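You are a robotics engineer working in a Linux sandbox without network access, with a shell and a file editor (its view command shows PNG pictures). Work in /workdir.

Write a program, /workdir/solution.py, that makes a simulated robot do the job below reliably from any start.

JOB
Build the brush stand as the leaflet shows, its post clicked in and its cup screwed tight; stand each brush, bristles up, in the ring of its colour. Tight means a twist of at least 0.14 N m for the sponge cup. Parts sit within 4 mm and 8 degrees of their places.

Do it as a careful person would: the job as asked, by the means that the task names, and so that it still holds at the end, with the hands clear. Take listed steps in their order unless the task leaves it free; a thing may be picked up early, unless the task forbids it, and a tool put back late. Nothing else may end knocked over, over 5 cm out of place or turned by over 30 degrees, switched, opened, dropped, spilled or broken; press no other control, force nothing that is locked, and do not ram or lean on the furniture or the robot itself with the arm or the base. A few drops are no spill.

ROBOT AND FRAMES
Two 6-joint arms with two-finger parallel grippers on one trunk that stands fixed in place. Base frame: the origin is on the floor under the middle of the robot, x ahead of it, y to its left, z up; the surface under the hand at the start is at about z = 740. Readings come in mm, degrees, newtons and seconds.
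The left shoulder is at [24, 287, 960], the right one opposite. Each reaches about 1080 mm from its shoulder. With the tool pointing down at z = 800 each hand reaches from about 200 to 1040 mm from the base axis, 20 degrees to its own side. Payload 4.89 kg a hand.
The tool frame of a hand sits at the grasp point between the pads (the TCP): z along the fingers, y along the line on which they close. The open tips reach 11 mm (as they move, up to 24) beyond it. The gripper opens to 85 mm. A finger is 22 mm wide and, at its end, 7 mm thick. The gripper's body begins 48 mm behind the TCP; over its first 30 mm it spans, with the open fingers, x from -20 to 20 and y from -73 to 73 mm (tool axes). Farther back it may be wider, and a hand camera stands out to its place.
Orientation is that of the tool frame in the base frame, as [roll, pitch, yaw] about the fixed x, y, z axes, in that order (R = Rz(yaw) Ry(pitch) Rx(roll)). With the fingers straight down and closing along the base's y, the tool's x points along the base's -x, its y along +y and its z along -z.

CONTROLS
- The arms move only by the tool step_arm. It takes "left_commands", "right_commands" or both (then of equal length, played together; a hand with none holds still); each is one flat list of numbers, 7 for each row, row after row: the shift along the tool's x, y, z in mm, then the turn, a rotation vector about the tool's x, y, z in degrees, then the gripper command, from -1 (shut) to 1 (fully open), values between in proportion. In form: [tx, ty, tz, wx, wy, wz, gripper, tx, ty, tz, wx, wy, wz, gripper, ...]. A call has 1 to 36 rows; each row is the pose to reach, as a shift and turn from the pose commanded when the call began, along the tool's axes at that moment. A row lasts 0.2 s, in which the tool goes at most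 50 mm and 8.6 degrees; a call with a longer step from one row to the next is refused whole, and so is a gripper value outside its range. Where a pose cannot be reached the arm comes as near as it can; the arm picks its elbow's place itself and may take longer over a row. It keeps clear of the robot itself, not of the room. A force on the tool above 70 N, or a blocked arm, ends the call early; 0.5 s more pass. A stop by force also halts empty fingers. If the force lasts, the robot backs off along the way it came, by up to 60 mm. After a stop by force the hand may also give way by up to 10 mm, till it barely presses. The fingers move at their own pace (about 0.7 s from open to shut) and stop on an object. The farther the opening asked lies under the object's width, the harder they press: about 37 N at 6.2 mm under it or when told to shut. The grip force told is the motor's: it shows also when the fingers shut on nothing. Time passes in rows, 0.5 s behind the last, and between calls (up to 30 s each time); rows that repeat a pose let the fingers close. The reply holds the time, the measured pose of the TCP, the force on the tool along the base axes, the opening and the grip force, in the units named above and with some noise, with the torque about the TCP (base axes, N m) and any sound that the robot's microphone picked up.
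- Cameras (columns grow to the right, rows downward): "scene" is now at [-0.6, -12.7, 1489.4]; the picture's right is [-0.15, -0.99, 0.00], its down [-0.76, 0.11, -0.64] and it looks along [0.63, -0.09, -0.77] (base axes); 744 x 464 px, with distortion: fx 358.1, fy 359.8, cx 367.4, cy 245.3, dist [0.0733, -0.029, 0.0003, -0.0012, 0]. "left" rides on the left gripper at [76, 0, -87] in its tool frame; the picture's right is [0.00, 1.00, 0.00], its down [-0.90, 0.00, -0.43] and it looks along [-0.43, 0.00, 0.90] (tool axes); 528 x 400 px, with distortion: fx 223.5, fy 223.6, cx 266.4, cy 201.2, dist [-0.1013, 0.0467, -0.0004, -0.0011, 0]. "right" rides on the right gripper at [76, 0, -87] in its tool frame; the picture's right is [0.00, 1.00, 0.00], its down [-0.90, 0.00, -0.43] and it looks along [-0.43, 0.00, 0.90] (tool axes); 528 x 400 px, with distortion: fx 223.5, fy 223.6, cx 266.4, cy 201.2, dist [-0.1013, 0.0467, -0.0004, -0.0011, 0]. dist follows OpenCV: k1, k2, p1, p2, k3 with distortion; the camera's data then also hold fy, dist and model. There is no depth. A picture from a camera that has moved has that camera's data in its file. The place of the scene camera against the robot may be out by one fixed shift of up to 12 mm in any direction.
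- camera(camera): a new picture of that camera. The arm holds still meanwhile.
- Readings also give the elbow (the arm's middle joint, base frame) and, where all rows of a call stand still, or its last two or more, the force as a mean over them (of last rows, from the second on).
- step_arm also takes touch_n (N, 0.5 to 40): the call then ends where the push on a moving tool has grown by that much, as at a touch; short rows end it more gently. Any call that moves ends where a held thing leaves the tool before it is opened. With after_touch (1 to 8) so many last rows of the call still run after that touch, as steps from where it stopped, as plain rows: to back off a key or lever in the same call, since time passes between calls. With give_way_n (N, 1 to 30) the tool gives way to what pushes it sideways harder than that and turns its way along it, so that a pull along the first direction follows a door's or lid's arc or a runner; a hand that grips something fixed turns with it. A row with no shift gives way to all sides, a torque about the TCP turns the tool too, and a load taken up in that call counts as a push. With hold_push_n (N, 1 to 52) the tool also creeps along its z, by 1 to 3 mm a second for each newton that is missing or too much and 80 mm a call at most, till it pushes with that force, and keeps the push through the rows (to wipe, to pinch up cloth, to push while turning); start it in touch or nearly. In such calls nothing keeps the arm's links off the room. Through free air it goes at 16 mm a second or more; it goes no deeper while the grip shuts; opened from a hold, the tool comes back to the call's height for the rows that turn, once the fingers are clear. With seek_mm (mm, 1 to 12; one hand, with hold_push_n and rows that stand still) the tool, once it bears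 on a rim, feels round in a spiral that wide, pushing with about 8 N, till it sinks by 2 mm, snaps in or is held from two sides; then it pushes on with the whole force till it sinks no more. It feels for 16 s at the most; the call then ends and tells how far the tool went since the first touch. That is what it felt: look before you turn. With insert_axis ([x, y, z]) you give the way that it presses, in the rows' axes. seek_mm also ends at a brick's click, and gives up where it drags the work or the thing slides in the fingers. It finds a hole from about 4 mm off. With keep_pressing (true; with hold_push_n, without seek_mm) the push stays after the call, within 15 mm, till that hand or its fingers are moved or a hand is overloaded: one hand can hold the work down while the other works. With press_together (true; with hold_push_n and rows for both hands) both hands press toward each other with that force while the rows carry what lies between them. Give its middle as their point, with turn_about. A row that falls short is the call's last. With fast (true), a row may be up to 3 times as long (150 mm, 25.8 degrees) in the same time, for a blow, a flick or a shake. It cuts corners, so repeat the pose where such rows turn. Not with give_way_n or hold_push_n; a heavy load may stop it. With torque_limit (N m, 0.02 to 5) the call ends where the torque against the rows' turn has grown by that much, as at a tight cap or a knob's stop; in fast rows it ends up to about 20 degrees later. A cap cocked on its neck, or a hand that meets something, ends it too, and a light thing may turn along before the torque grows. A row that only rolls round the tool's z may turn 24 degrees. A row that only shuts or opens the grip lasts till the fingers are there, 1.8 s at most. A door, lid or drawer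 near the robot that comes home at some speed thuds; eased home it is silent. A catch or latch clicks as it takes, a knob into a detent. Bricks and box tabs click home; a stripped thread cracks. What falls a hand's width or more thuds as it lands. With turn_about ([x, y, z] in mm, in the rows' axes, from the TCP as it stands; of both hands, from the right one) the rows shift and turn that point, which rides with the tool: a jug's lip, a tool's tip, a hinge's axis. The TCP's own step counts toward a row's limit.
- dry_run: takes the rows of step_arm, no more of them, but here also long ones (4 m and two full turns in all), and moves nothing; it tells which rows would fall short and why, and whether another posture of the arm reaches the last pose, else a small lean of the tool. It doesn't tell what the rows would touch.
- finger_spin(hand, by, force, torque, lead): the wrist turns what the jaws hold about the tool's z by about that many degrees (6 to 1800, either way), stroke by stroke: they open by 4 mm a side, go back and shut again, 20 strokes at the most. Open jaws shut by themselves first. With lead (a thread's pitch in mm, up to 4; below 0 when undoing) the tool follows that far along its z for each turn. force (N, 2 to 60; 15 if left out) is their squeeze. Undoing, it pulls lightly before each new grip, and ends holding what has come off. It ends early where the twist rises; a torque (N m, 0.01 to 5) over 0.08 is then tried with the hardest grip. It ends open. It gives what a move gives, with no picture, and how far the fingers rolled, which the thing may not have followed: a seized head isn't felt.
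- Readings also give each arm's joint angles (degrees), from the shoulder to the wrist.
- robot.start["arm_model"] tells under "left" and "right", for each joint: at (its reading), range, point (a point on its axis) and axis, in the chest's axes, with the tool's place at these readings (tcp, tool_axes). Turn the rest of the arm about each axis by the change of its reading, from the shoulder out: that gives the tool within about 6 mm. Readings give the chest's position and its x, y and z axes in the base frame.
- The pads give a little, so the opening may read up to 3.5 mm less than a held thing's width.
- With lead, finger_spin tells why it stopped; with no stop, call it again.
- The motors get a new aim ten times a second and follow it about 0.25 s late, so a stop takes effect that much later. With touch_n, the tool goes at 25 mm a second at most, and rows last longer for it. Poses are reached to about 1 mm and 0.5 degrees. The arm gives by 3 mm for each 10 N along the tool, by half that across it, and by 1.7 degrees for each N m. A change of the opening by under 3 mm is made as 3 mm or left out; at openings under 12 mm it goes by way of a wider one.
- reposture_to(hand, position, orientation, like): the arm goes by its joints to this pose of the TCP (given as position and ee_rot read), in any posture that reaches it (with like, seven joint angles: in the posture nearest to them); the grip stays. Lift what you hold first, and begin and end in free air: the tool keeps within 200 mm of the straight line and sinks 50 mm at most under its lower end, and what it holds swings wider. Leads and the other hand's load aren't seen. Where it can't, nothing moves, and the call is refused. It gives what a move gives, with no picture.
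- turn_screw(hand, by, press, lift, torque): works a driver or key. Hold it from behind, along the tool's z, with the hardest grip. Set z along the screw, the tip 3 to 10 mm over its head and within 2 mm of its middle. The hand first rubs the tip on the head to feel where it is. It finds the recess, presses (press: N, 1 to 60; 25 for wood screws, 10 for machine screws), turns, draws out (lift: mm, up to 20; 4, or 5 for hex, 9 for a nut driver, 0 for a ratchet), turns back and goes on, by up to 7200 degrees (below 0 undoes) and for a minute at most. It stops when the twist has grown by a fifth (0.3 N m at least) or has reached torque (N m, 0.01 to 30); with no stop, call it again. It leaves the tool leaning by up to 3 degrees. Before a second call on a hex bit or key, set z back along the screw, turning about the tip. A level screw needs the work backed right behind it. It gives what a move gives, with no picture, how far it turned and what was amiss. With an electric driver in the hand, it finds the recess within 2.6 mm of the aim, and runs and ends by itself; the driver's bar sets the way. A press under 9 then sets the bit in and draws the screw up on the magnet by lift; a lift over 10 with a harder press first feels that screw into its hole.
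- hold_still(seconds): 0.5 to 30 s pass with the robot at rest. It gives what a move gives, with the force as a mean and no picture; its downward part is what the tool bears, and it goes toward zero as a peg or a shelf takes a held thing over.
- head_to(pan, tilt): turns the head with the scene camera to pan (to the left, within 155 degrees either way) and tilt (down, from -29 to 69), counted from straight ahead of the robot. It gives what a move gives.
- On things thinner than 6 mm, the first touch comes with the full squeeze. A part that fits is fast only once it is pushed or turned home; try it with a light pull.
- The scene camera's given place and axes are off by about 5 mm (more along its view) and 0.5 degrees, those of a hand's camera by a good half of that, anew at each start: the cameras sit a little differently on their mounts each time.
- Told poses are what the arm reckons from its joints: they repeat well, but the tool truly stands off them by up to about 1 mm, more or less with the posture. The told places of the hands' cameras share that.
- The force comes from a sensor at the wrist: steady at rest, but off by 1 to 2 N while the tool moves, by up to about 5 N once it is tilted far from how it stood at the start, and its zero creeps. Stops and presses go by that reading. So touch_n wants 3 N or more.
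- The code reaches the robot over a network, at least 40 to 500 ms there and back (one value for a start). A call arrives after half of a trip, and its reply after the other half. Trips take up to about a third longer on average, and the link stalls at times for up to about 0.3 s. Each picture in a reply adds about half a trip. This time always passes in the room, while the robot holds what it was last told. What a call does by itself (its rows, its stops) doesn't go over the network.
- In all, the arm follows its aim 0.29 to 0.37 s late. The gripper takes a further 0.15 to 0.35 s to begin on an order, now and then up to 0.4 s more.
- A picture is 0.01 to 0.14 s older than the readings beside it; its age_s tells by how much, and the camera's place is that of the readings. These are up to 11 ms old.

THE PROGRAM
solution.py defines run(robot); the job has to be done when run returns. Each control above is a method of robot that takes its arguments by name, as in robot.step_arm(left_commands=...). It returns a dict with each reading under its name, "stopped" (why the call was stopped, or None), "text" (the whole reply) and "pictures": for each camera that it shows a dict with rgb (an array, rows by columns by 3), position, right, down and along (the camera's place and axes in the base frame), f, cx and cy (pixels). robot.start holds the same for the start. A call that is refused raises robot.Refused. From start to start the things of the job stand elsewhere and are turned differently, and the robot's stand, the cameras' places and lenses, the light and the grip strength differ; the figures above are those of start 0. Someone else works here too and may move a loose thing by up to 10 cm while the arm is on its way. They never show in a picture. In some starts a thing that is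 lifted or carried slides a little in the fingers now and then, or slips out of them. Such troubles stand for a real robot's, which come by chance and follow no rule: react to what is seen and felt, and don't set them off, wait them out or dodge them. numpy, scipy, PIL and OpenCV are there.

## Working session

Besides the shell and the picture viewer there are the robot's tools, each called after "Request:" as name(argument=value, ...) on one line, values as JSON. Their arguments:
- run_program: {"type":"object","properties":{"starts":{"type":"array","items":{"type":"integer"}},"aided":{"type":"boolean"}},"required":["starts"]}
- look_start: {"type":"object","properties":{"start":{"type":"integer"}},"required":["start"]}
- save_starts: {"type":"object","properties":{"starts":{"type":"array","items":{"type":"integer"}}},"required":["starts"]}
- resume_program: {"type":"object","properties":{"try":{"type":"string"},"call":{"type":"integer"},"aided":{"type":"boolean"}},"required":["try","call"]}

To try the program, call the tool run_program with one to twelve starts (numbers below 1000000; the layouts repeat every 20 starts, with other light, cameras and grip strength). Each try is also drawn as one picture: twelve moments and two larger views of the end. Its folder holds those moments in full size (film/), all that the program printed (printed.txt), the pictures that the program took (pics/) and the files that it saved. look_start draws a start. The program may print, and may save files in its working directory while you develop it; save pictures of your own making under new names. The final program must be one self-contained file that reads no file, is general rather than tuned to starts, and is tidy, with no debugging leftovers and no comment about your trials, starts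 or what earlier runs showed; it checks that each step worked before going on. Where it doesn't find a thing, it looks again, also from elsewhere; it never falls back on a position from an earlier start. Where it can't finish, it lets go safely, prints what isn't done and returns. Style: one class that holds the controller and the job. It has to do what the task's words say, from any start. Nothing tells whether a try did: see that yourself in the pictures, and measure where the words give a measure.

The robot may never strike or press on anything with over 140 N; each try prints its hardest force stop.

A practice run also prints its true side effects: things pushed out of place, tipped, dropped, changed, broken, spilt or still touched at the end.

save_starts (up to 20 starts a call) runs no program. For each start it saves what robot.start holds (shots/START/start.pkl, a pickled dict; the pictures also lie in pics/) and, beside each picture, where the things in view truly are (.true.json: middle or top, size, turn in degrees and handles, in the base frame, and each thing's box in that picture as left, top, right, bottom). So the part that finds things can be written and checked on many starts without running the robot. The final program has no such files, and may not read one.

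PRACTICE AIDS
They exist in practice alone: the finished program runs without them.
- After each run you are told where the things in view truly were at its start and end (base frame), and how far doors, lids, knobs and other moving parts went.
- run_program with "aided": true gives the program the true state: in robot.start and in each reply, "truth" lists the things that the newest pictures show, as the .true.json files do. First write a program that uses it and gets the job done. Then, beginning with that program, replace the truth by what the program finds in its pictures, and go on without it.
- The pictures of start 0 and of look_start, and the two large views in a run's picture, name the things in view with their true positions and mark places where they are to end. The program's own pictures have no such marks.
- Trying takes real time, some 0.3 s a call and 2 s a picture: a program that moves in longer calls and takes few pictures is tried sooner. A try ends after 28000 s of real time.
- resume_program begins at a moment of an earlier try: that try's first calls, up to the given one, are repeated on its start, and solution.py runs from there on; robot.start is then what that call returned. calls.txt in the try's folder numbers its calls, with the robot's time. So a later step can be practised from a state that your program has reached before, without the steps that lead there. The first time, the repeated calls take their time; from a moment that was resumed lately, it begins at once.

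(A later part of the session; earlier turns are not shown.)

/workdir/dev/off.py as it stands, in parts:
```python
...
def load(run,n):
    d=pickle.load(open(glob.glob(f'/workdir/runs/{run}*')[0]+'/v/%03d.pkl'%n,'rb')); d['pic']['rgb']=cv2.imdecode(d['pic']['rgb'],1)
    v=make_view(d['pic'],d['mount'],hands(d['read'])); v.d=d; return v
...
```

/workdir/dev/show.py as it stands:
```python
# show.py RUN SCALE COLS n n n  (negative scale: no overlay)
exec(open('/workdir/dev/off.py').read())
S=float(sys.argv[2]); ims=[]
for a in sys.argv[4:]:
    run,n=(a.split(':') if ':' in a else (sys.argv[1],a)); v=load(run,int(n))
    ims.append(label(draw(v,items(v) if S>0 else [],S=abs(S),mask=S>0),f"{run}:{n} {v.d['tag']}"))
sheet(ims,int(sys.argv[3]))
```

View /workdir/start0/pics/000_scene.png

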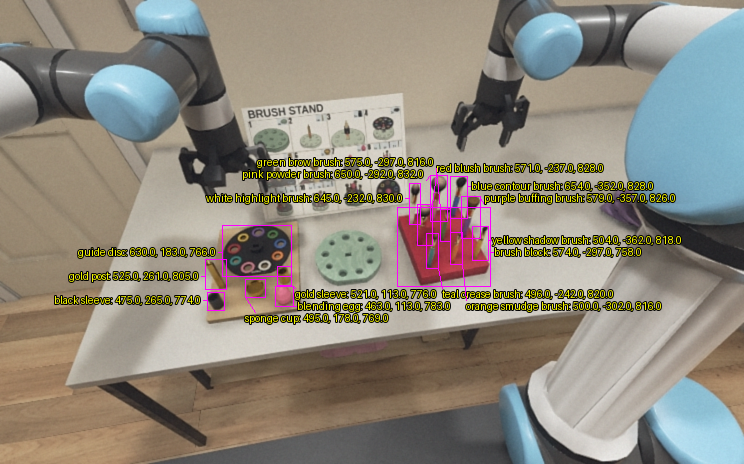

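```bash
cd /workdir && ls runs | tail -30 && ls shots/0 && cat shots/0/pics/*scene*.true.json | head -60; cat dev/e1.py; nproc
```

```text
002_start1
003_start0
004_start0
005_start0
006_start0
009_start0
010_start1
011_start10
011_start17
011_start21
011_start35
011_start4
011_start5
011_start8
011_start9
pics
start.pkl
{"time_s": 0.0, "things": [{"name": "black sleeve", "centre": [475.0, 265.0, 774.0], "size": [27.0, 27.0, 36.0], "yaw": -143.0, "tilt": 0, "foot_top_z": [756.0, 792.0], "box": [207, 292, 224, 310]}, {"name": "guide disc", "centre": [630.0, 183.0, 766.0], "size": [172.0, 164.0, 20.0], "yaw": -90.0, "tilt": 0, "foot_top_z": [756.0, 776.0], "box": [222, 225, 291, 276]}, {"name": "gold sleeve", "centre": [521.0, 113.0, 776.0], "size": [27.0, 27.0, 40.0], "yaw": -90.0, "tilt": 0, "foot_top_z": [756.0, 796.0], "box": [277, 266, 291, 285]}, {"name": "blending egg", "centre": [463.0, 113.0, 783.0], "size": [39.0, 39.0, 54.0], "yaw": -90.0, "tilt": 0, "foot_top_z": [756.0, 810.0], "box": [275, 286, 293, 306]}, {"name": "pink powder brush", "centre": [650.0, -292.0, 832.0], "size": [33.0, 34.0, 173.0], "yaw": -86.0, "tilt": 0, "foot_top_z": [746.0, 919.0], "box": [430, 175, 447, 221]}, {"name": "teal crease brush", "centre": [496.0, -242.0, 820.0], "size": [11.0, 11.0, 149.0], "yaw": -86.0, "tilt": 0, "foot_top_z": [746.0, 895.0], "box": [426, 233, 438, 268]}, {"name": "red blush brush", "centre": [571.0, -237.0, 828.0], "size": [27.0, 23.0, 163.0], "yaw": -86.0, "tilt": 0, "foot_top_z": [746.0, 909.0], "box": [417, 204, 432, 245]}, {"name": "yellow shadow brush", "centre": [504.0, -362.0, 818.0], "size": [11.0, 11.0, 144.0], "yaw": -86.0, "tilt": 0, "foot_top_z": [746.0, 890.0], "box": [472, 226, 488, 260]}, {"name": "purple buffing brush", "centre": [579.0, -357.0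, 826.0], "size": [25.0, 27.0, 159.0], "yaw": -86.0, "tilt": 0, "foot_top_z": [746.0, 905.0], "box": [461, 196, 480, 238]}, {"name": "green brow brush", "centre": [575.0, -297.0, 816.0], "size": [11.0, 11.0, 139.0], "yaw": -86.0, "tilt": 0, "foot_top_z": [746.0, 885.0], "box": [440, 209, 450, 241]}, {"name": "blue contour brush", "centre": [654.0, -352.0, 828.0], "size": [24.0, 17.0, 163.0], "yaw": -86.0, "tilt": 0, "foot_top_z": [746.0, 909.0], "box": [450, 176, 467, 218]}, {"name": "orange smudge brush", "centre": [500.0, -302.0, 816.0], "size": [11.0, 11.0, 139.0], "yaw": -86.0, "tilt": 0, "foot_top_z": [746.0, 885.0], "box": [450, 232, 462, 264]}, {"name": "white highlight brush", "centre": [645.0, -232.0, 830.0], "size": [19.0, 20.0, 167.0], "yaw": -86.0, "tilt": 0, "foot_top_z": [746.0, 913.0], "box": [409, 183, 420, 224]}, {"name": "gold post", "centre": [525.0, 261.0, 805.0], "size": [14.0, 9.0, 121.0], "yaw": -90.0, "tilt": 0, "foot_top_z": [744.0, 865.0], "box": [205, 259, 226, 289]}, {"name": "sponge cup", "centre": [495.0, 178.0, 769.0], "size": [41.0, 41.0, 27.0], "yaw": -90.0, "tilt": 0, "foot_top_z": [756.0, 783.0], "box": [245, 279, 265, 297]}, {"name": "brush block", "centre": [574.0, -297.0, 758.0], "size": [175.0, 209.0, 36.0], "yaw": -86.0, "tilt": 0, "foot_top_z": [740.0, 776.0], "box": [397, 207, 490, 286]}]}def _experiment(job):
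    job.find = lambda *a: None
    job.search0 = job.search
    job.search = lambda views, names, *a: [] if 'cup' in names else job.search0(views, names, *a)
    job.survey()
    _pk.dump(job.truth, open('truth.pkl', 'wb'))
    for n in PARTS:
        t = job.truth[_TN.get(n, n)][0]
        if t['tilt'] > 5 or n == 'cup':
            job.tag = 'close ' + n
            job.look_from('left', [facing(np.array(t['centre']), 215, yaw, 15) for yaw in (-70, 0, 70)])
2
```

```bash
cd /workdir && cut -c1-170 runs/011_start17/log.txt | head -90; python3 dev/show.py 011_start17 1 3 2 3 4 5 7 9 11 12 14
```

```text
   0.0  > calibrate left
   0.0  < calibrate  cpu 0.2
   0.0  > calibrate right
   0.0  < calibrate  cpu 0.1
   0.0  * view 1 scene
   0.0  > search ['foot']
   0.0   > sightings foot
   0.0      [(0.7, [471, 70, 751], 0)]
   0.0  < search [] cpu 0.3 foot [475.1  70.1 751. ] yaw 2.0 tilt 0.0
   0.0  > search ['board', 'block']
   0.0   > sightings board
   0.0      [(0.75, [471, 312, 748], 0)]
   0.0   > sightings block
   0.0      [(0.83, [475, -160, 758], 0)]
   0.0  < search [] cpu 0.1 
            board [471.2 312.  748. ] yaw 1.1 tilt 0.0 | err [-4.8 22.   0. ] yaw 0.0 tilt 0 
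            block [ 474.6 -160.   758. ] yaw 4.7 tilt 0.0
   4.3  . step l [ 441.   470.1 1025.4] [-85.3  24.9   0.3] F [ 1.3 -0.5  1.9] g 85.3 0.1   
   5.6  . step l [ 441.1  470.1 1020.1] [-84.5  24.9  -0.3] F [ 1.1 -0.5  2. ] g 85.3 0.1   
   5.6  > find_brushes right
   7.8   . step r [ 410.9 -137.6 1084.3] [-20.   24.7   0.1] F [0.1 0.2 0.3] g 85.3 0.0   
   9.3   . step r [ 411.5 -137.  1003.5] [-19.9  25.4  -0.1] F [-0.1  0.7  1.2] g 85.3 0.1   
   9.3   * view 2 right
  12.2   . step r [ 419.5 -198.5 1003.3] [35.  25.1 -0.2] F [-0.3  1.3 -0.2] g 85.3 0.0   
  12.2   * view 3 right
  14.9   . step r [ 463.1 -226.5 1003.5] [80.  24.9  0.1] F [ 0.1  1.1 -0.2] g 85.3 0.1   
  14.9   * view 4 right
  14.9   > locate block
  14.9    > search ['block']
  14.9     > sightings block
  14.9        [(0.8, [476, -179, 758], 0)]
  14.9    < search [] cpu 0.1 block [ 476.1 -178.7  758. ] yaw 4.5 tilt 0.0 | err [-1.9 -1.7  0. ] yaw 5.0 tilt 0
  14.9   < locate  cpu 0.1 block [ 476.4 -178.9  758. ] yaw 4.6 tilt 0.0 | err [-1.6 -1.9  0. ] yaw 5.0 tilt 0
  14.9  < find_brushes  cpu 0.4 block [ 476.4 -178.9  758. ] yaw 4.6 tilt 0.0 | err [-1.6 -1.9  0. ] yaw 5.0 tilt 0
  16.7  . step r [ 463.6 -226.7 1020.1] [80.  24.9  0.1] F [ 1.   1.1 -0.6] g 85.3 0.0   
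  18.6  . step r [ 440.6 -330.  1019.5] [84.7 25.3  0.2] F [ 0.5  1.  -0.8] g 85.3 0.1   
  18.6  > find_foot left
  21.6   . step l [ 463.    75.  1021.3] [-40.3  10.1  -0.2] F [ 0.4 -0.4 -0.6] g 85.3 0.1   
  23.1   . step l [464.6  76.  966.7] [-39.8   9.9   0.1] F [-0.4 -0.2  0.2] g 85.3 0.0   
  23.1   * view 5 left
  26.2   . step l [462.3  67.2 966.4] [19.9  9.9 -0.1] F [ 0.5 -0.1 -0.1] g 85.3 0.0   
  26.2   * view 6 left
  26.2   > locate foot
  26.2    > search ['foot']
  26.2     > sightings foot
  26.2        [(0.88, [472, 48, 751], 0)]
  26.2    < search [] cpu 0.4 foot [476.1  48.2 751. ] yaw -0.0 tilt 0.0 | err [ 0.1 -1.8  0. ] yaw 0.0 tilt 0
  26.2   < locate  cpu 0.4 foot [476.4  48.1 751. ] yaw -0.0 tilt 0.0 | err [ 0.4 -1.9  0. ] yaw 0.0 tilt 0
  26.2  < find_foot  cpu 0.5 foot [476.4  48.1 751. ] yaw -0.0 tilt 0.0 | err [ 0.4 -1.9  0. ] yaw 0.0 tilt 0
  27.9  . step l [462.4  67.2 966.5] [19.9  9.9 -0.1] F [ 0.7 -0.4 -0.5] g 85.3 0.1   
  29.3  . step l [462.4  67.6 990.3] [19.9  9.9 -0.1] F [ 0.3  0.  -1. ] g 85.3 0.1   
  31.4  . step l [341.3 201.2 989.4] [ 0.1  0.1 -0.1] F [ 0.  -0.6 -0.2] g 85.3 0.0   
  31.4  * view 7 left
  33.3  . step l [471.2 202.5 990.2] [ 0.1 -0.  -0.1] F [-0.1 -0.4  0.1] g 85.3 0.0   
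  33.3  * view 8 left
  35.6  . step l [471.  421.9 991.1] [0.  0.1 0.1] F [ 0.1 -1.1 -0.4] g 85.3 0.0   
  35.6  * view 9 left
  37.5  . step l [341.5 422.1 991.4] [0.1 0.2 0.2] F [ 0.8  0.3 -0.1] g 85.3 0.1   
  37.5  * view 10 left
  37.5  > locate board
  37.5   > search ['board']
  37.5    > sightings board
  37.5       [(0.91, [474, 287, 748], 0)]
  37.5   < search [] cpu 0.1 board [474.4 287.4 748. ] yaw -0.6 tilt 0.0 | err [-1.6 -2.6  0. ] yaw 0.0 tilt 0
  37.5  < locate  cpu 0.1 board [476.1 288.8 748. ] yaw -0.0 tilt 0.0 | err [ 0.1 -1.2  0. ] yaw 0.0 tilt 0
  41.0  . step l [343.9 383.3 990.9] [-70.2  15.1  -0.3] F [1.  0.3 1. ] g 85.3 0.1   
  42.5  . step l [342.9 383.7 902.9] [-69.9  14.8  -0. ] F [0.8 0.5 0.9] g 85.3 0.0   
  42.5  * view 11 left
  45.9  . step l [347.6 387.8 903.4] [ 0.  15.  -0.2] F [-0.3 -0.5 -1. ] g 85.3 0.0   
  45.9  * view 12 left
  49.1  . step l [343.8 392.6 902.8] [69.8 14.9  0.1] F [-0.5 -1.  -0.7] g 85.3 0.0   
  49.1  * view 13 left
  52.5  . step l [315.2 277.8 902.9] [-14.5  15.2   0.5] F [-0.3  0.  -0.5] g 85.3 0.0   
  55.0  . step l [296.5 203.3 902.4] [-69.9  14.9   0.3] F [0.6 0.2 1. ] g 85.3 0.1   
  56.4  . step l [297.2 203.3 892.2] [-69.7  14.8  -0.2] F [0.2 0.  0.7] g 85.3 0.1   
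  56.4  * view 14 left
  59.7  . step l [300.  207.6 891.8] [-0.1 15.1 -0.4] F [-0.6 -0.4 -0.1] g 85.3 0.0   
  59.7  * view 15 left
  63.0  . step l [296.2 213.1 891.7] [69.8 15.2 -0.2] F [-0.3 -1.2 -1. ] g 85.3 0.1   
  63.0  * view 16 left
```

View /workdir/pics/a.png

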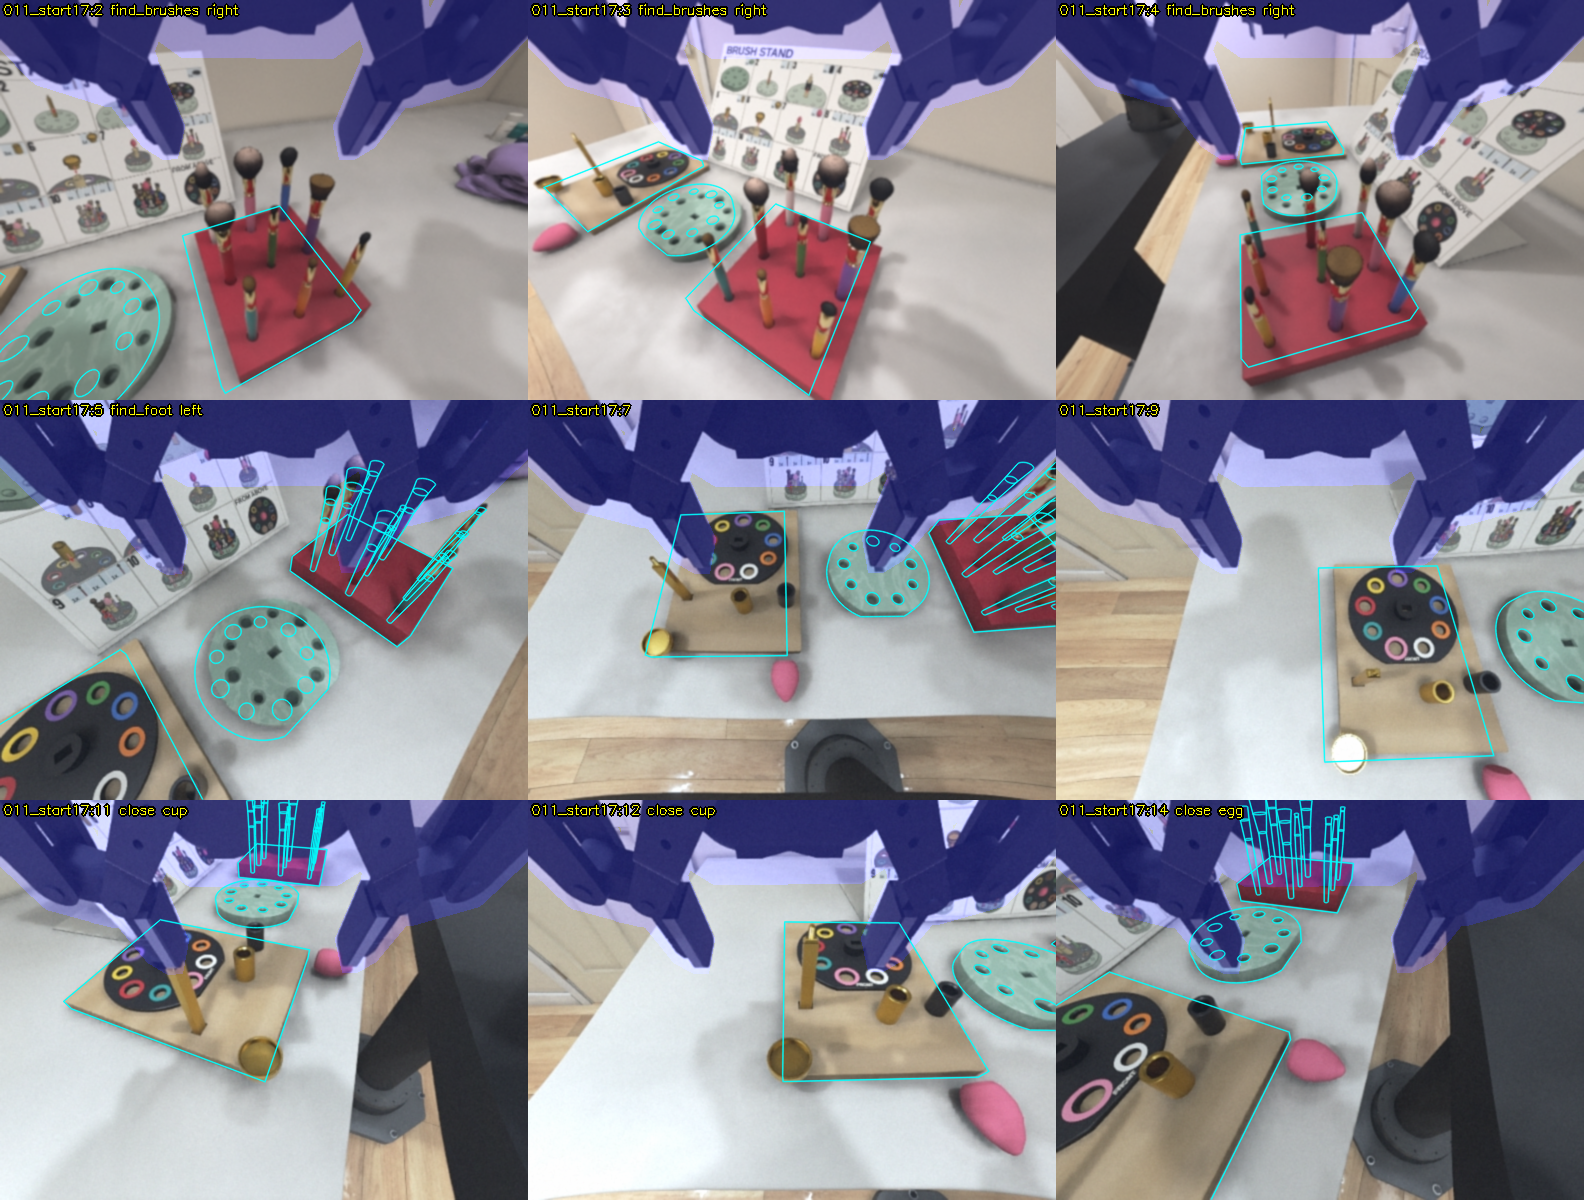

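```bash
cd /workdir && python3 - <<'E'
import json,glob,collections
c=collections.Counter()
for f in glob.glob('shots/*/pics/*.true.json'):
    for t in json.load(open(f))['things']:
        if t['name'] in('brush block','marble foot','parts board'): c[(t['name'],tuple(t['foot_top_z']))]+=1
print(c)
names=collections.Counter(t['name'] for f in glob.glob('shots/*/pics/*.true.json') for t in json.load(open(f))['things']); print(names)
E
grep -n -A14 "finger_spin" runs/006_start0/calls.txt | head -30 | cut -c1-200; grep -n -i -B1 -A6 "rolled" runs/006_start0/printed.txt | cut -c1-250 | tail -50
```

```text
Counter({('brush block', (740.0, 776.0)): 111, ('parts board', (740.0, 756.0)): 66})
Counter({'black sleeve': 180, 'guide disc': 180, 'gold sleeve': 180, 'blending egg': 180, 'pink powder brush': 180, 'teal crease brush': 180, 'red blush brush': 180, 'yellow shadow brush': 180, 'purple buffing brush': 180, 'green brow brush': 180, 'blue contour brush': 180, 'orange smudge brush': 180, 'white highlight brush': 180, 'gold post': 180, 'sponge cup': 180, 'brush block': 111, 'parts board': 66, 'brush stand leaflet': 3})
99:99 164.1 s finger_spin
100-100 164.4 s camera
101:101 194.6 s finger_spin
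102-102 194.8 s camera
103:103 225.1 s finger_spin
104-104 225.3 s camera
105:105 255.8 s finger_spin
106-106 256.0 s camera
107:107 282.1 s finger_spin
108-108 282.4 s camera
109-109 283.9 s step_arm
110-110 285.4 s step_arm
111-111 285.7 s camera
112-112 286.1 s camera
113-113 290.8 s step_arm
114-114 293.7 s step_arm
115-115 293.9 s camera
116-116 296.0 s step_arm
117-117 298.8 s step_arm
118-118 300.1 s hold_still
119-119 300.4 s camera
120-120 302.9 s step_arm
121-121 303.2 s camera
```

```bash
cd /workdir && ls runs/006_start0; sed -n 1,200p runs/006_start0/printed.txt | cut -c1-220 | sed -n 1,75p; grep -l -i "rolled" runs/*/*.txt
```

```text
calls.txt
cup0.pkl
cup1.pkl
cup2.pkl
cup2r.pkl
cup2s.pkl
cup2t.pkl
cup3.pkl
cupr.pkl
egg0.pkl
egg1.pkl
egg2.pkl
egg2r.pkl
egg2s.pkl
egg3.pkl
eggr.pkl
film
film.png
log.txt
pics
printed.txt
solution.py
runs/005_start0/log.txt
runs/006_start0/log.txt
```

```bash
cd /workdir && cut -c1-260 runs/006_start0/log.txt | head -70
```

```text
119.0 move left [495. 178. 930.] err [ 0.6 -0.9 -0.2] [-0.1 -0.1 -0. ] F [0.1, -0.7, 0.1] M [0.11, -0.01, 0.0] 44.9 0.0 None []
119.0 pic None [ 0.6 -0.9 -0.2]
119.0 TRUE sponge cup ([495.0, 178.0, 769.0], -90.0, 0, [756.0, 783.0])
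121.0 move left [495. 178. 890.] err [ 0.6 -0.9  0.2] [0.  0.1 0. ] F [-0.1, -0.4, 0.8] M [0.07, -0.05, 0.01] 44.9 0.1 None []
121.0 pic None [ 0.6 -0.9  0.2]
121.0 TRUE sponge cup ([495.0, 178.0, 769.0], -90.0, 0, [756.0, 783.0])
122.7 move left [495. 178. 860.] err [ 0.  -0.7  0. ] [0.  0.1 0. ] F [0.5, 0.2, 0.5] M [-0.03, 0.07, 0.02] 44.9 0.1 None []
122.7 pic None [ 0.  -0.7  0. ]
122.7 TRUE sponge cup ([495.0, 178.0, 769.0], -90.0, 0, [756.0, 783.0])
124.4 move left [495. 178. 830.] err [ 0.2 -0.6  0. ] [ 0.1  0.1 -0. ] F [0.0, -0.2, 0.7] M [0.01, -0.02, 0.02] 44.9 0.0 None []
124.4 pic None [ 0.2 -0.6  0. ]
124.4 TRUE sponge cup ([563.0, 128.0, 769.0], -102.0, 0, [756.0, 783.0])
126.7 move left [563. 128. 930.] err [ 0.7 -0.4 -0.3] [ 0.1  0.1 -0.1] F [-0.2, 0.6, -0.5] M [-0.09, -0.05, 0.0] 59.7 0.1 None []
129.2 move left [563. 128. 790.] err [ 0.1 -0.6 -0.4] [0.  0.1 0. ] F [-0.2, 0.1, 0.1] M [-0.02, -0.03, 0.02] 59.7 0.0 None []
129.2 pic cup0 [ 0.1 -0.6 -0.4]
131.4 grip 0 [563.1, 127.4, 789.7] [180.0, 0.0, -180.0] F [-0.5, -0.3, 0.1] M [0.03, -0.07, 0.0] 39.9 37.0 None []
133.8 move left [563. 128. 930.] err [ 0.6 -0.5 -0.8] [0.  0.1 0. ] F [-0.3, -0.2, -0.9] M [0.03, -0.06, -0.01] 39.9 36.7 None []
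135.2 still [563.6, 127.4, 929.1] [180.0, -0.1, -180.0] F [-0.5, -0.1, -1.0] M [0.02, -0.08, -0.01] 39.9 36.8 None []
135.2 pic cup1 [ 0.6 -0.6 -0.9]
137.9 move left [572. -50. 930.] err [ 0.5 -0.3  0.1] [0. 0. 0.] F [-0.1, 0.2, -0.9] M [-0.03, -0.03, 0.01] 39.9 36.7 None []
139.2 move left [572. -50. 910.] err [ 0.5 -0.4 -0.1] [0.  0.1 0. ] F [0.3, 0.0, -0.2] M [0.0, 0.02, 0.01] 39.9 37.2 None []
139.2 pic cup2 [ 0.5 -0.4 -0.1]
139.2 pic cup2r [0. 0. 0.]
142.0 move left [572. -50. 875.] err [ 0.7 -0.6 24.7] [ 0.1  0.1 -0. ] F [-0.4, 0.4, 1.3] M [0.01, 0.02, 0.01] 39.9 37.2 stopped in row 6 (left hand): the force on the tool changed by as much as was asked; the commanded pose now lies on the row's line, as far 
143.3 still [572.7, -50.6, 899.7] [179.9, -0.1, -180.0] F [-0.5, 0.1, 0.5] M [0.03, -0.01, 0.01] 39.9 36.9 None []
143.3 pic cup2s [0. 0. 0.]
143.3 TRUE sponge cup ([573.0, -51.0, 879.0], -102.0, 0, [866.0, 893.0])
164.1 spin 15 [572.0, -50.0, 898.2] [179.9, 0.1, -0.1] F [-0.4, -0.3, 0.2] M [0.04, -0.06, 0.0] 60.1 0.0 None ['fingers rolled: 360.0', 'strokes: 3']
164.1 pic cup2t [0. 0. 0.]
164.1 TRUE sponge cup ([572.0, -50.0, 875.0], -102.0, 0, [862.0, 889.0])
164.1 TRUE marble foot ([576.0, -50.0, 751.0], -90.0, 0, [740.0, 762.0])
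194.6 spin 21 [571.5, -49.9, 897.2] [-179.7, 0.2, 0.0] F [-0.4, 0.1, -0.2] M [-0.03, -0.07, 0.01] 60.1 0.1 None ['fingers rolled: 360.0', 'strokes: 3']
194.6 pic cup2t [0. 0. 0.]
194.6 TRUE sponge cup ([572.0, -50.0, 874.0], -102.0, 0, [861.0, 888.0])
194.6 TRUE marble foot ([576.0, -50.0, 751.0], -90.0, 0, [740.0, 762.0])
225.1 spin 20 [571.7, -50.1, 897.0] [179.9, -0.3, -0.2] F [-0.2, 0.0, 0.2] M [0.01, -0.05, 0.0] 60.1 0.1 None ['fingers rolled: 360.0', 'strokes: 3']
225.1 pic cup2t [0. 0. 0.]
225.1 TRUE sponge cup ([572.0, -50.0, 873.0], -102.0, 0, [860.0, 887.0])
225.1 TRUE marble foot ([576.0, -50.0, 751.0], -90.0, 0, [740.0, 762.0])
255.8 spin 25 [572.0, -50.0, 897.2] [-179.9, -0.1, -0.4] F [-0.3, -0.5, -0.1] M [0.06, -0.05, 0.01] 60.4 0.1 None ['fingers rolled: 360.0', 'strokes: 3']
255.8 pic cup2t [0. 0. 0.]
255.8 TRUE sponge cup ([572.0, -50.0, 872.0], -103.0, 0, [859.0, 886.0])
255.8 TRUE marble foot ([576.0, -50.0, 751.0], -90.0, 0, [740.0, 762.0])
282.1 spin 19 [571.9, -50.1, 896.9] [-179.9, 0.0, 62.8] F [-0.7, -0.6, 0.4] M [0.09, -0.11, 0.02] 60.4 0.0 the twist at the wrist rose to the torque asked for ['fingers rolled: 130.0', 'strokes: 3', 'stopped: the twist at the wrist rose to the torque asked for
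282.1 pic cup2t [0. 0. 0.]
282.1 TRUE sponge cup ([572.0, -50.0, 872.0], 80.0, 0, [859.0, 886.0])
282.1 TRUE marble foot ([576.0, -50.0, 751.0], -90.0, 0, [740.0, 762.0])
283.9 grip 60 [571.9, -50.1, 897.0] [-179.9, 0.0, 62.8] F [-0.7, -0.7, 0.3] M [0.1, -0.11, 0.03] 60.4 0.0 None []
285.4 move left [572. -50. 960.] err [ 0.  -0.1  0.1] [0. 0. 0.] F [-0.2, -0.5, 0.0] M [0.07, -0.04, 0.01] 60.4 0.1 None []
285.4 pic cupr [0.  0.1 0. ]
285.4 pic cup3 [ 0.  -0.1  0.1]
285.4 TRUE sponge cup ([572.0, -50.0, 872.0], 80.0, 0, [859.0, 886.0])
290.8 move left [463. 113. 960.] err [ 0.3 -0.5  0.2] [-0.2  0.  -0.1] F [0.1, -1.0, -0.1] M [0.11, -0.02, 0.0] 60.4 0.1 None []
293.7 move left [463. 113. 792.] err [-1.  -0.2  0.3] [-0.2  0.  -0.2] F [-1.0, -0.4, 0.4] M [0.05, -0.15, 0.02] 60.4 0.0 None []
293.7 pic egg0 [-1.  -0.2  0.3]
296.0 grip 34 [462.0, 112.8, 792.4] [-179.8, 0.0, -179.7] F [-0.4, -0.2, 0.9] M [0.04, -0.08, 0.01] 34.6 2.5 None []
298.8 move left [463. 113. 960.] err [-0.3 -0.3  0.8] [-0.2 -0.   0.3] F [-0.6, -0.5, -0.8] M [0.06, -0.11, 0.0] 34.6 1.8 None []
300.1 still [462.8, 112.6, 960.7] [-179.8, 0.0, -179.7] F [-0.6, -0.6, -0.7] M [0.09, -0.11, 0.01] 34.6 2.0 None []
300.1 pic egg1 [-0.2 -0.4  0.7]
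302.9 move left [572. -50. 960.] err [ 0.1  0.2 -0.3] [-0.2 -0.   0.3] F [-0.5, -0.7, -0.3] M [0.1, -0.09, 0.02] 34.6 1.6 None []
302.9 pic egg2 [ 0.1  0.2 -0.3]
302.9 pic egg2r [0. 0. 0.]
308.1 move left [572. -50. 900.] err [ 0.  -0.1 13.1] [-0.2 -0.   0.3] F [-0.4, -0.5, 0.2] M [0.06, -0.08, 0.02] 34.3 2.5 stopped in row 18 (left hand): the force on the tool changed by as much as was asked; the commanded pose now lies on the row's line, as fa
309.4 still [572.0, -50.1, 913.3] [-179.8, 0.0, -179.7] F [-0.5, -0.6, 0.2] M [0.08, -0.1, 0.01] 34.3 1.9 None []
309.4 pic egg2s [0. 0. 0.]
309.4 TRUE blending egg ([573.0, -50.0, 905.0], -90.0, 0, [878.0, 932.0])
311.7 grip 55 [572.0, -50.2, 913.3] [-179.8, 0.0, -179.7] F [-0.7, -0.6, 0.2] M [0.09, -0.12, 0.02] 55.1 0.0 None []
313.4 move left [ 572.  -50. 1000.] err [0.1 0.  0.7] [0. 0. 0.] F [-0.3, -0.4, -0.6] M [0.06, -0.07, 0.0] 55.1 0.3 None []
313.4 pic eggr [0.  0.1 0. ]
313.4 pic egg3 [0.1 0.  0.7]
```

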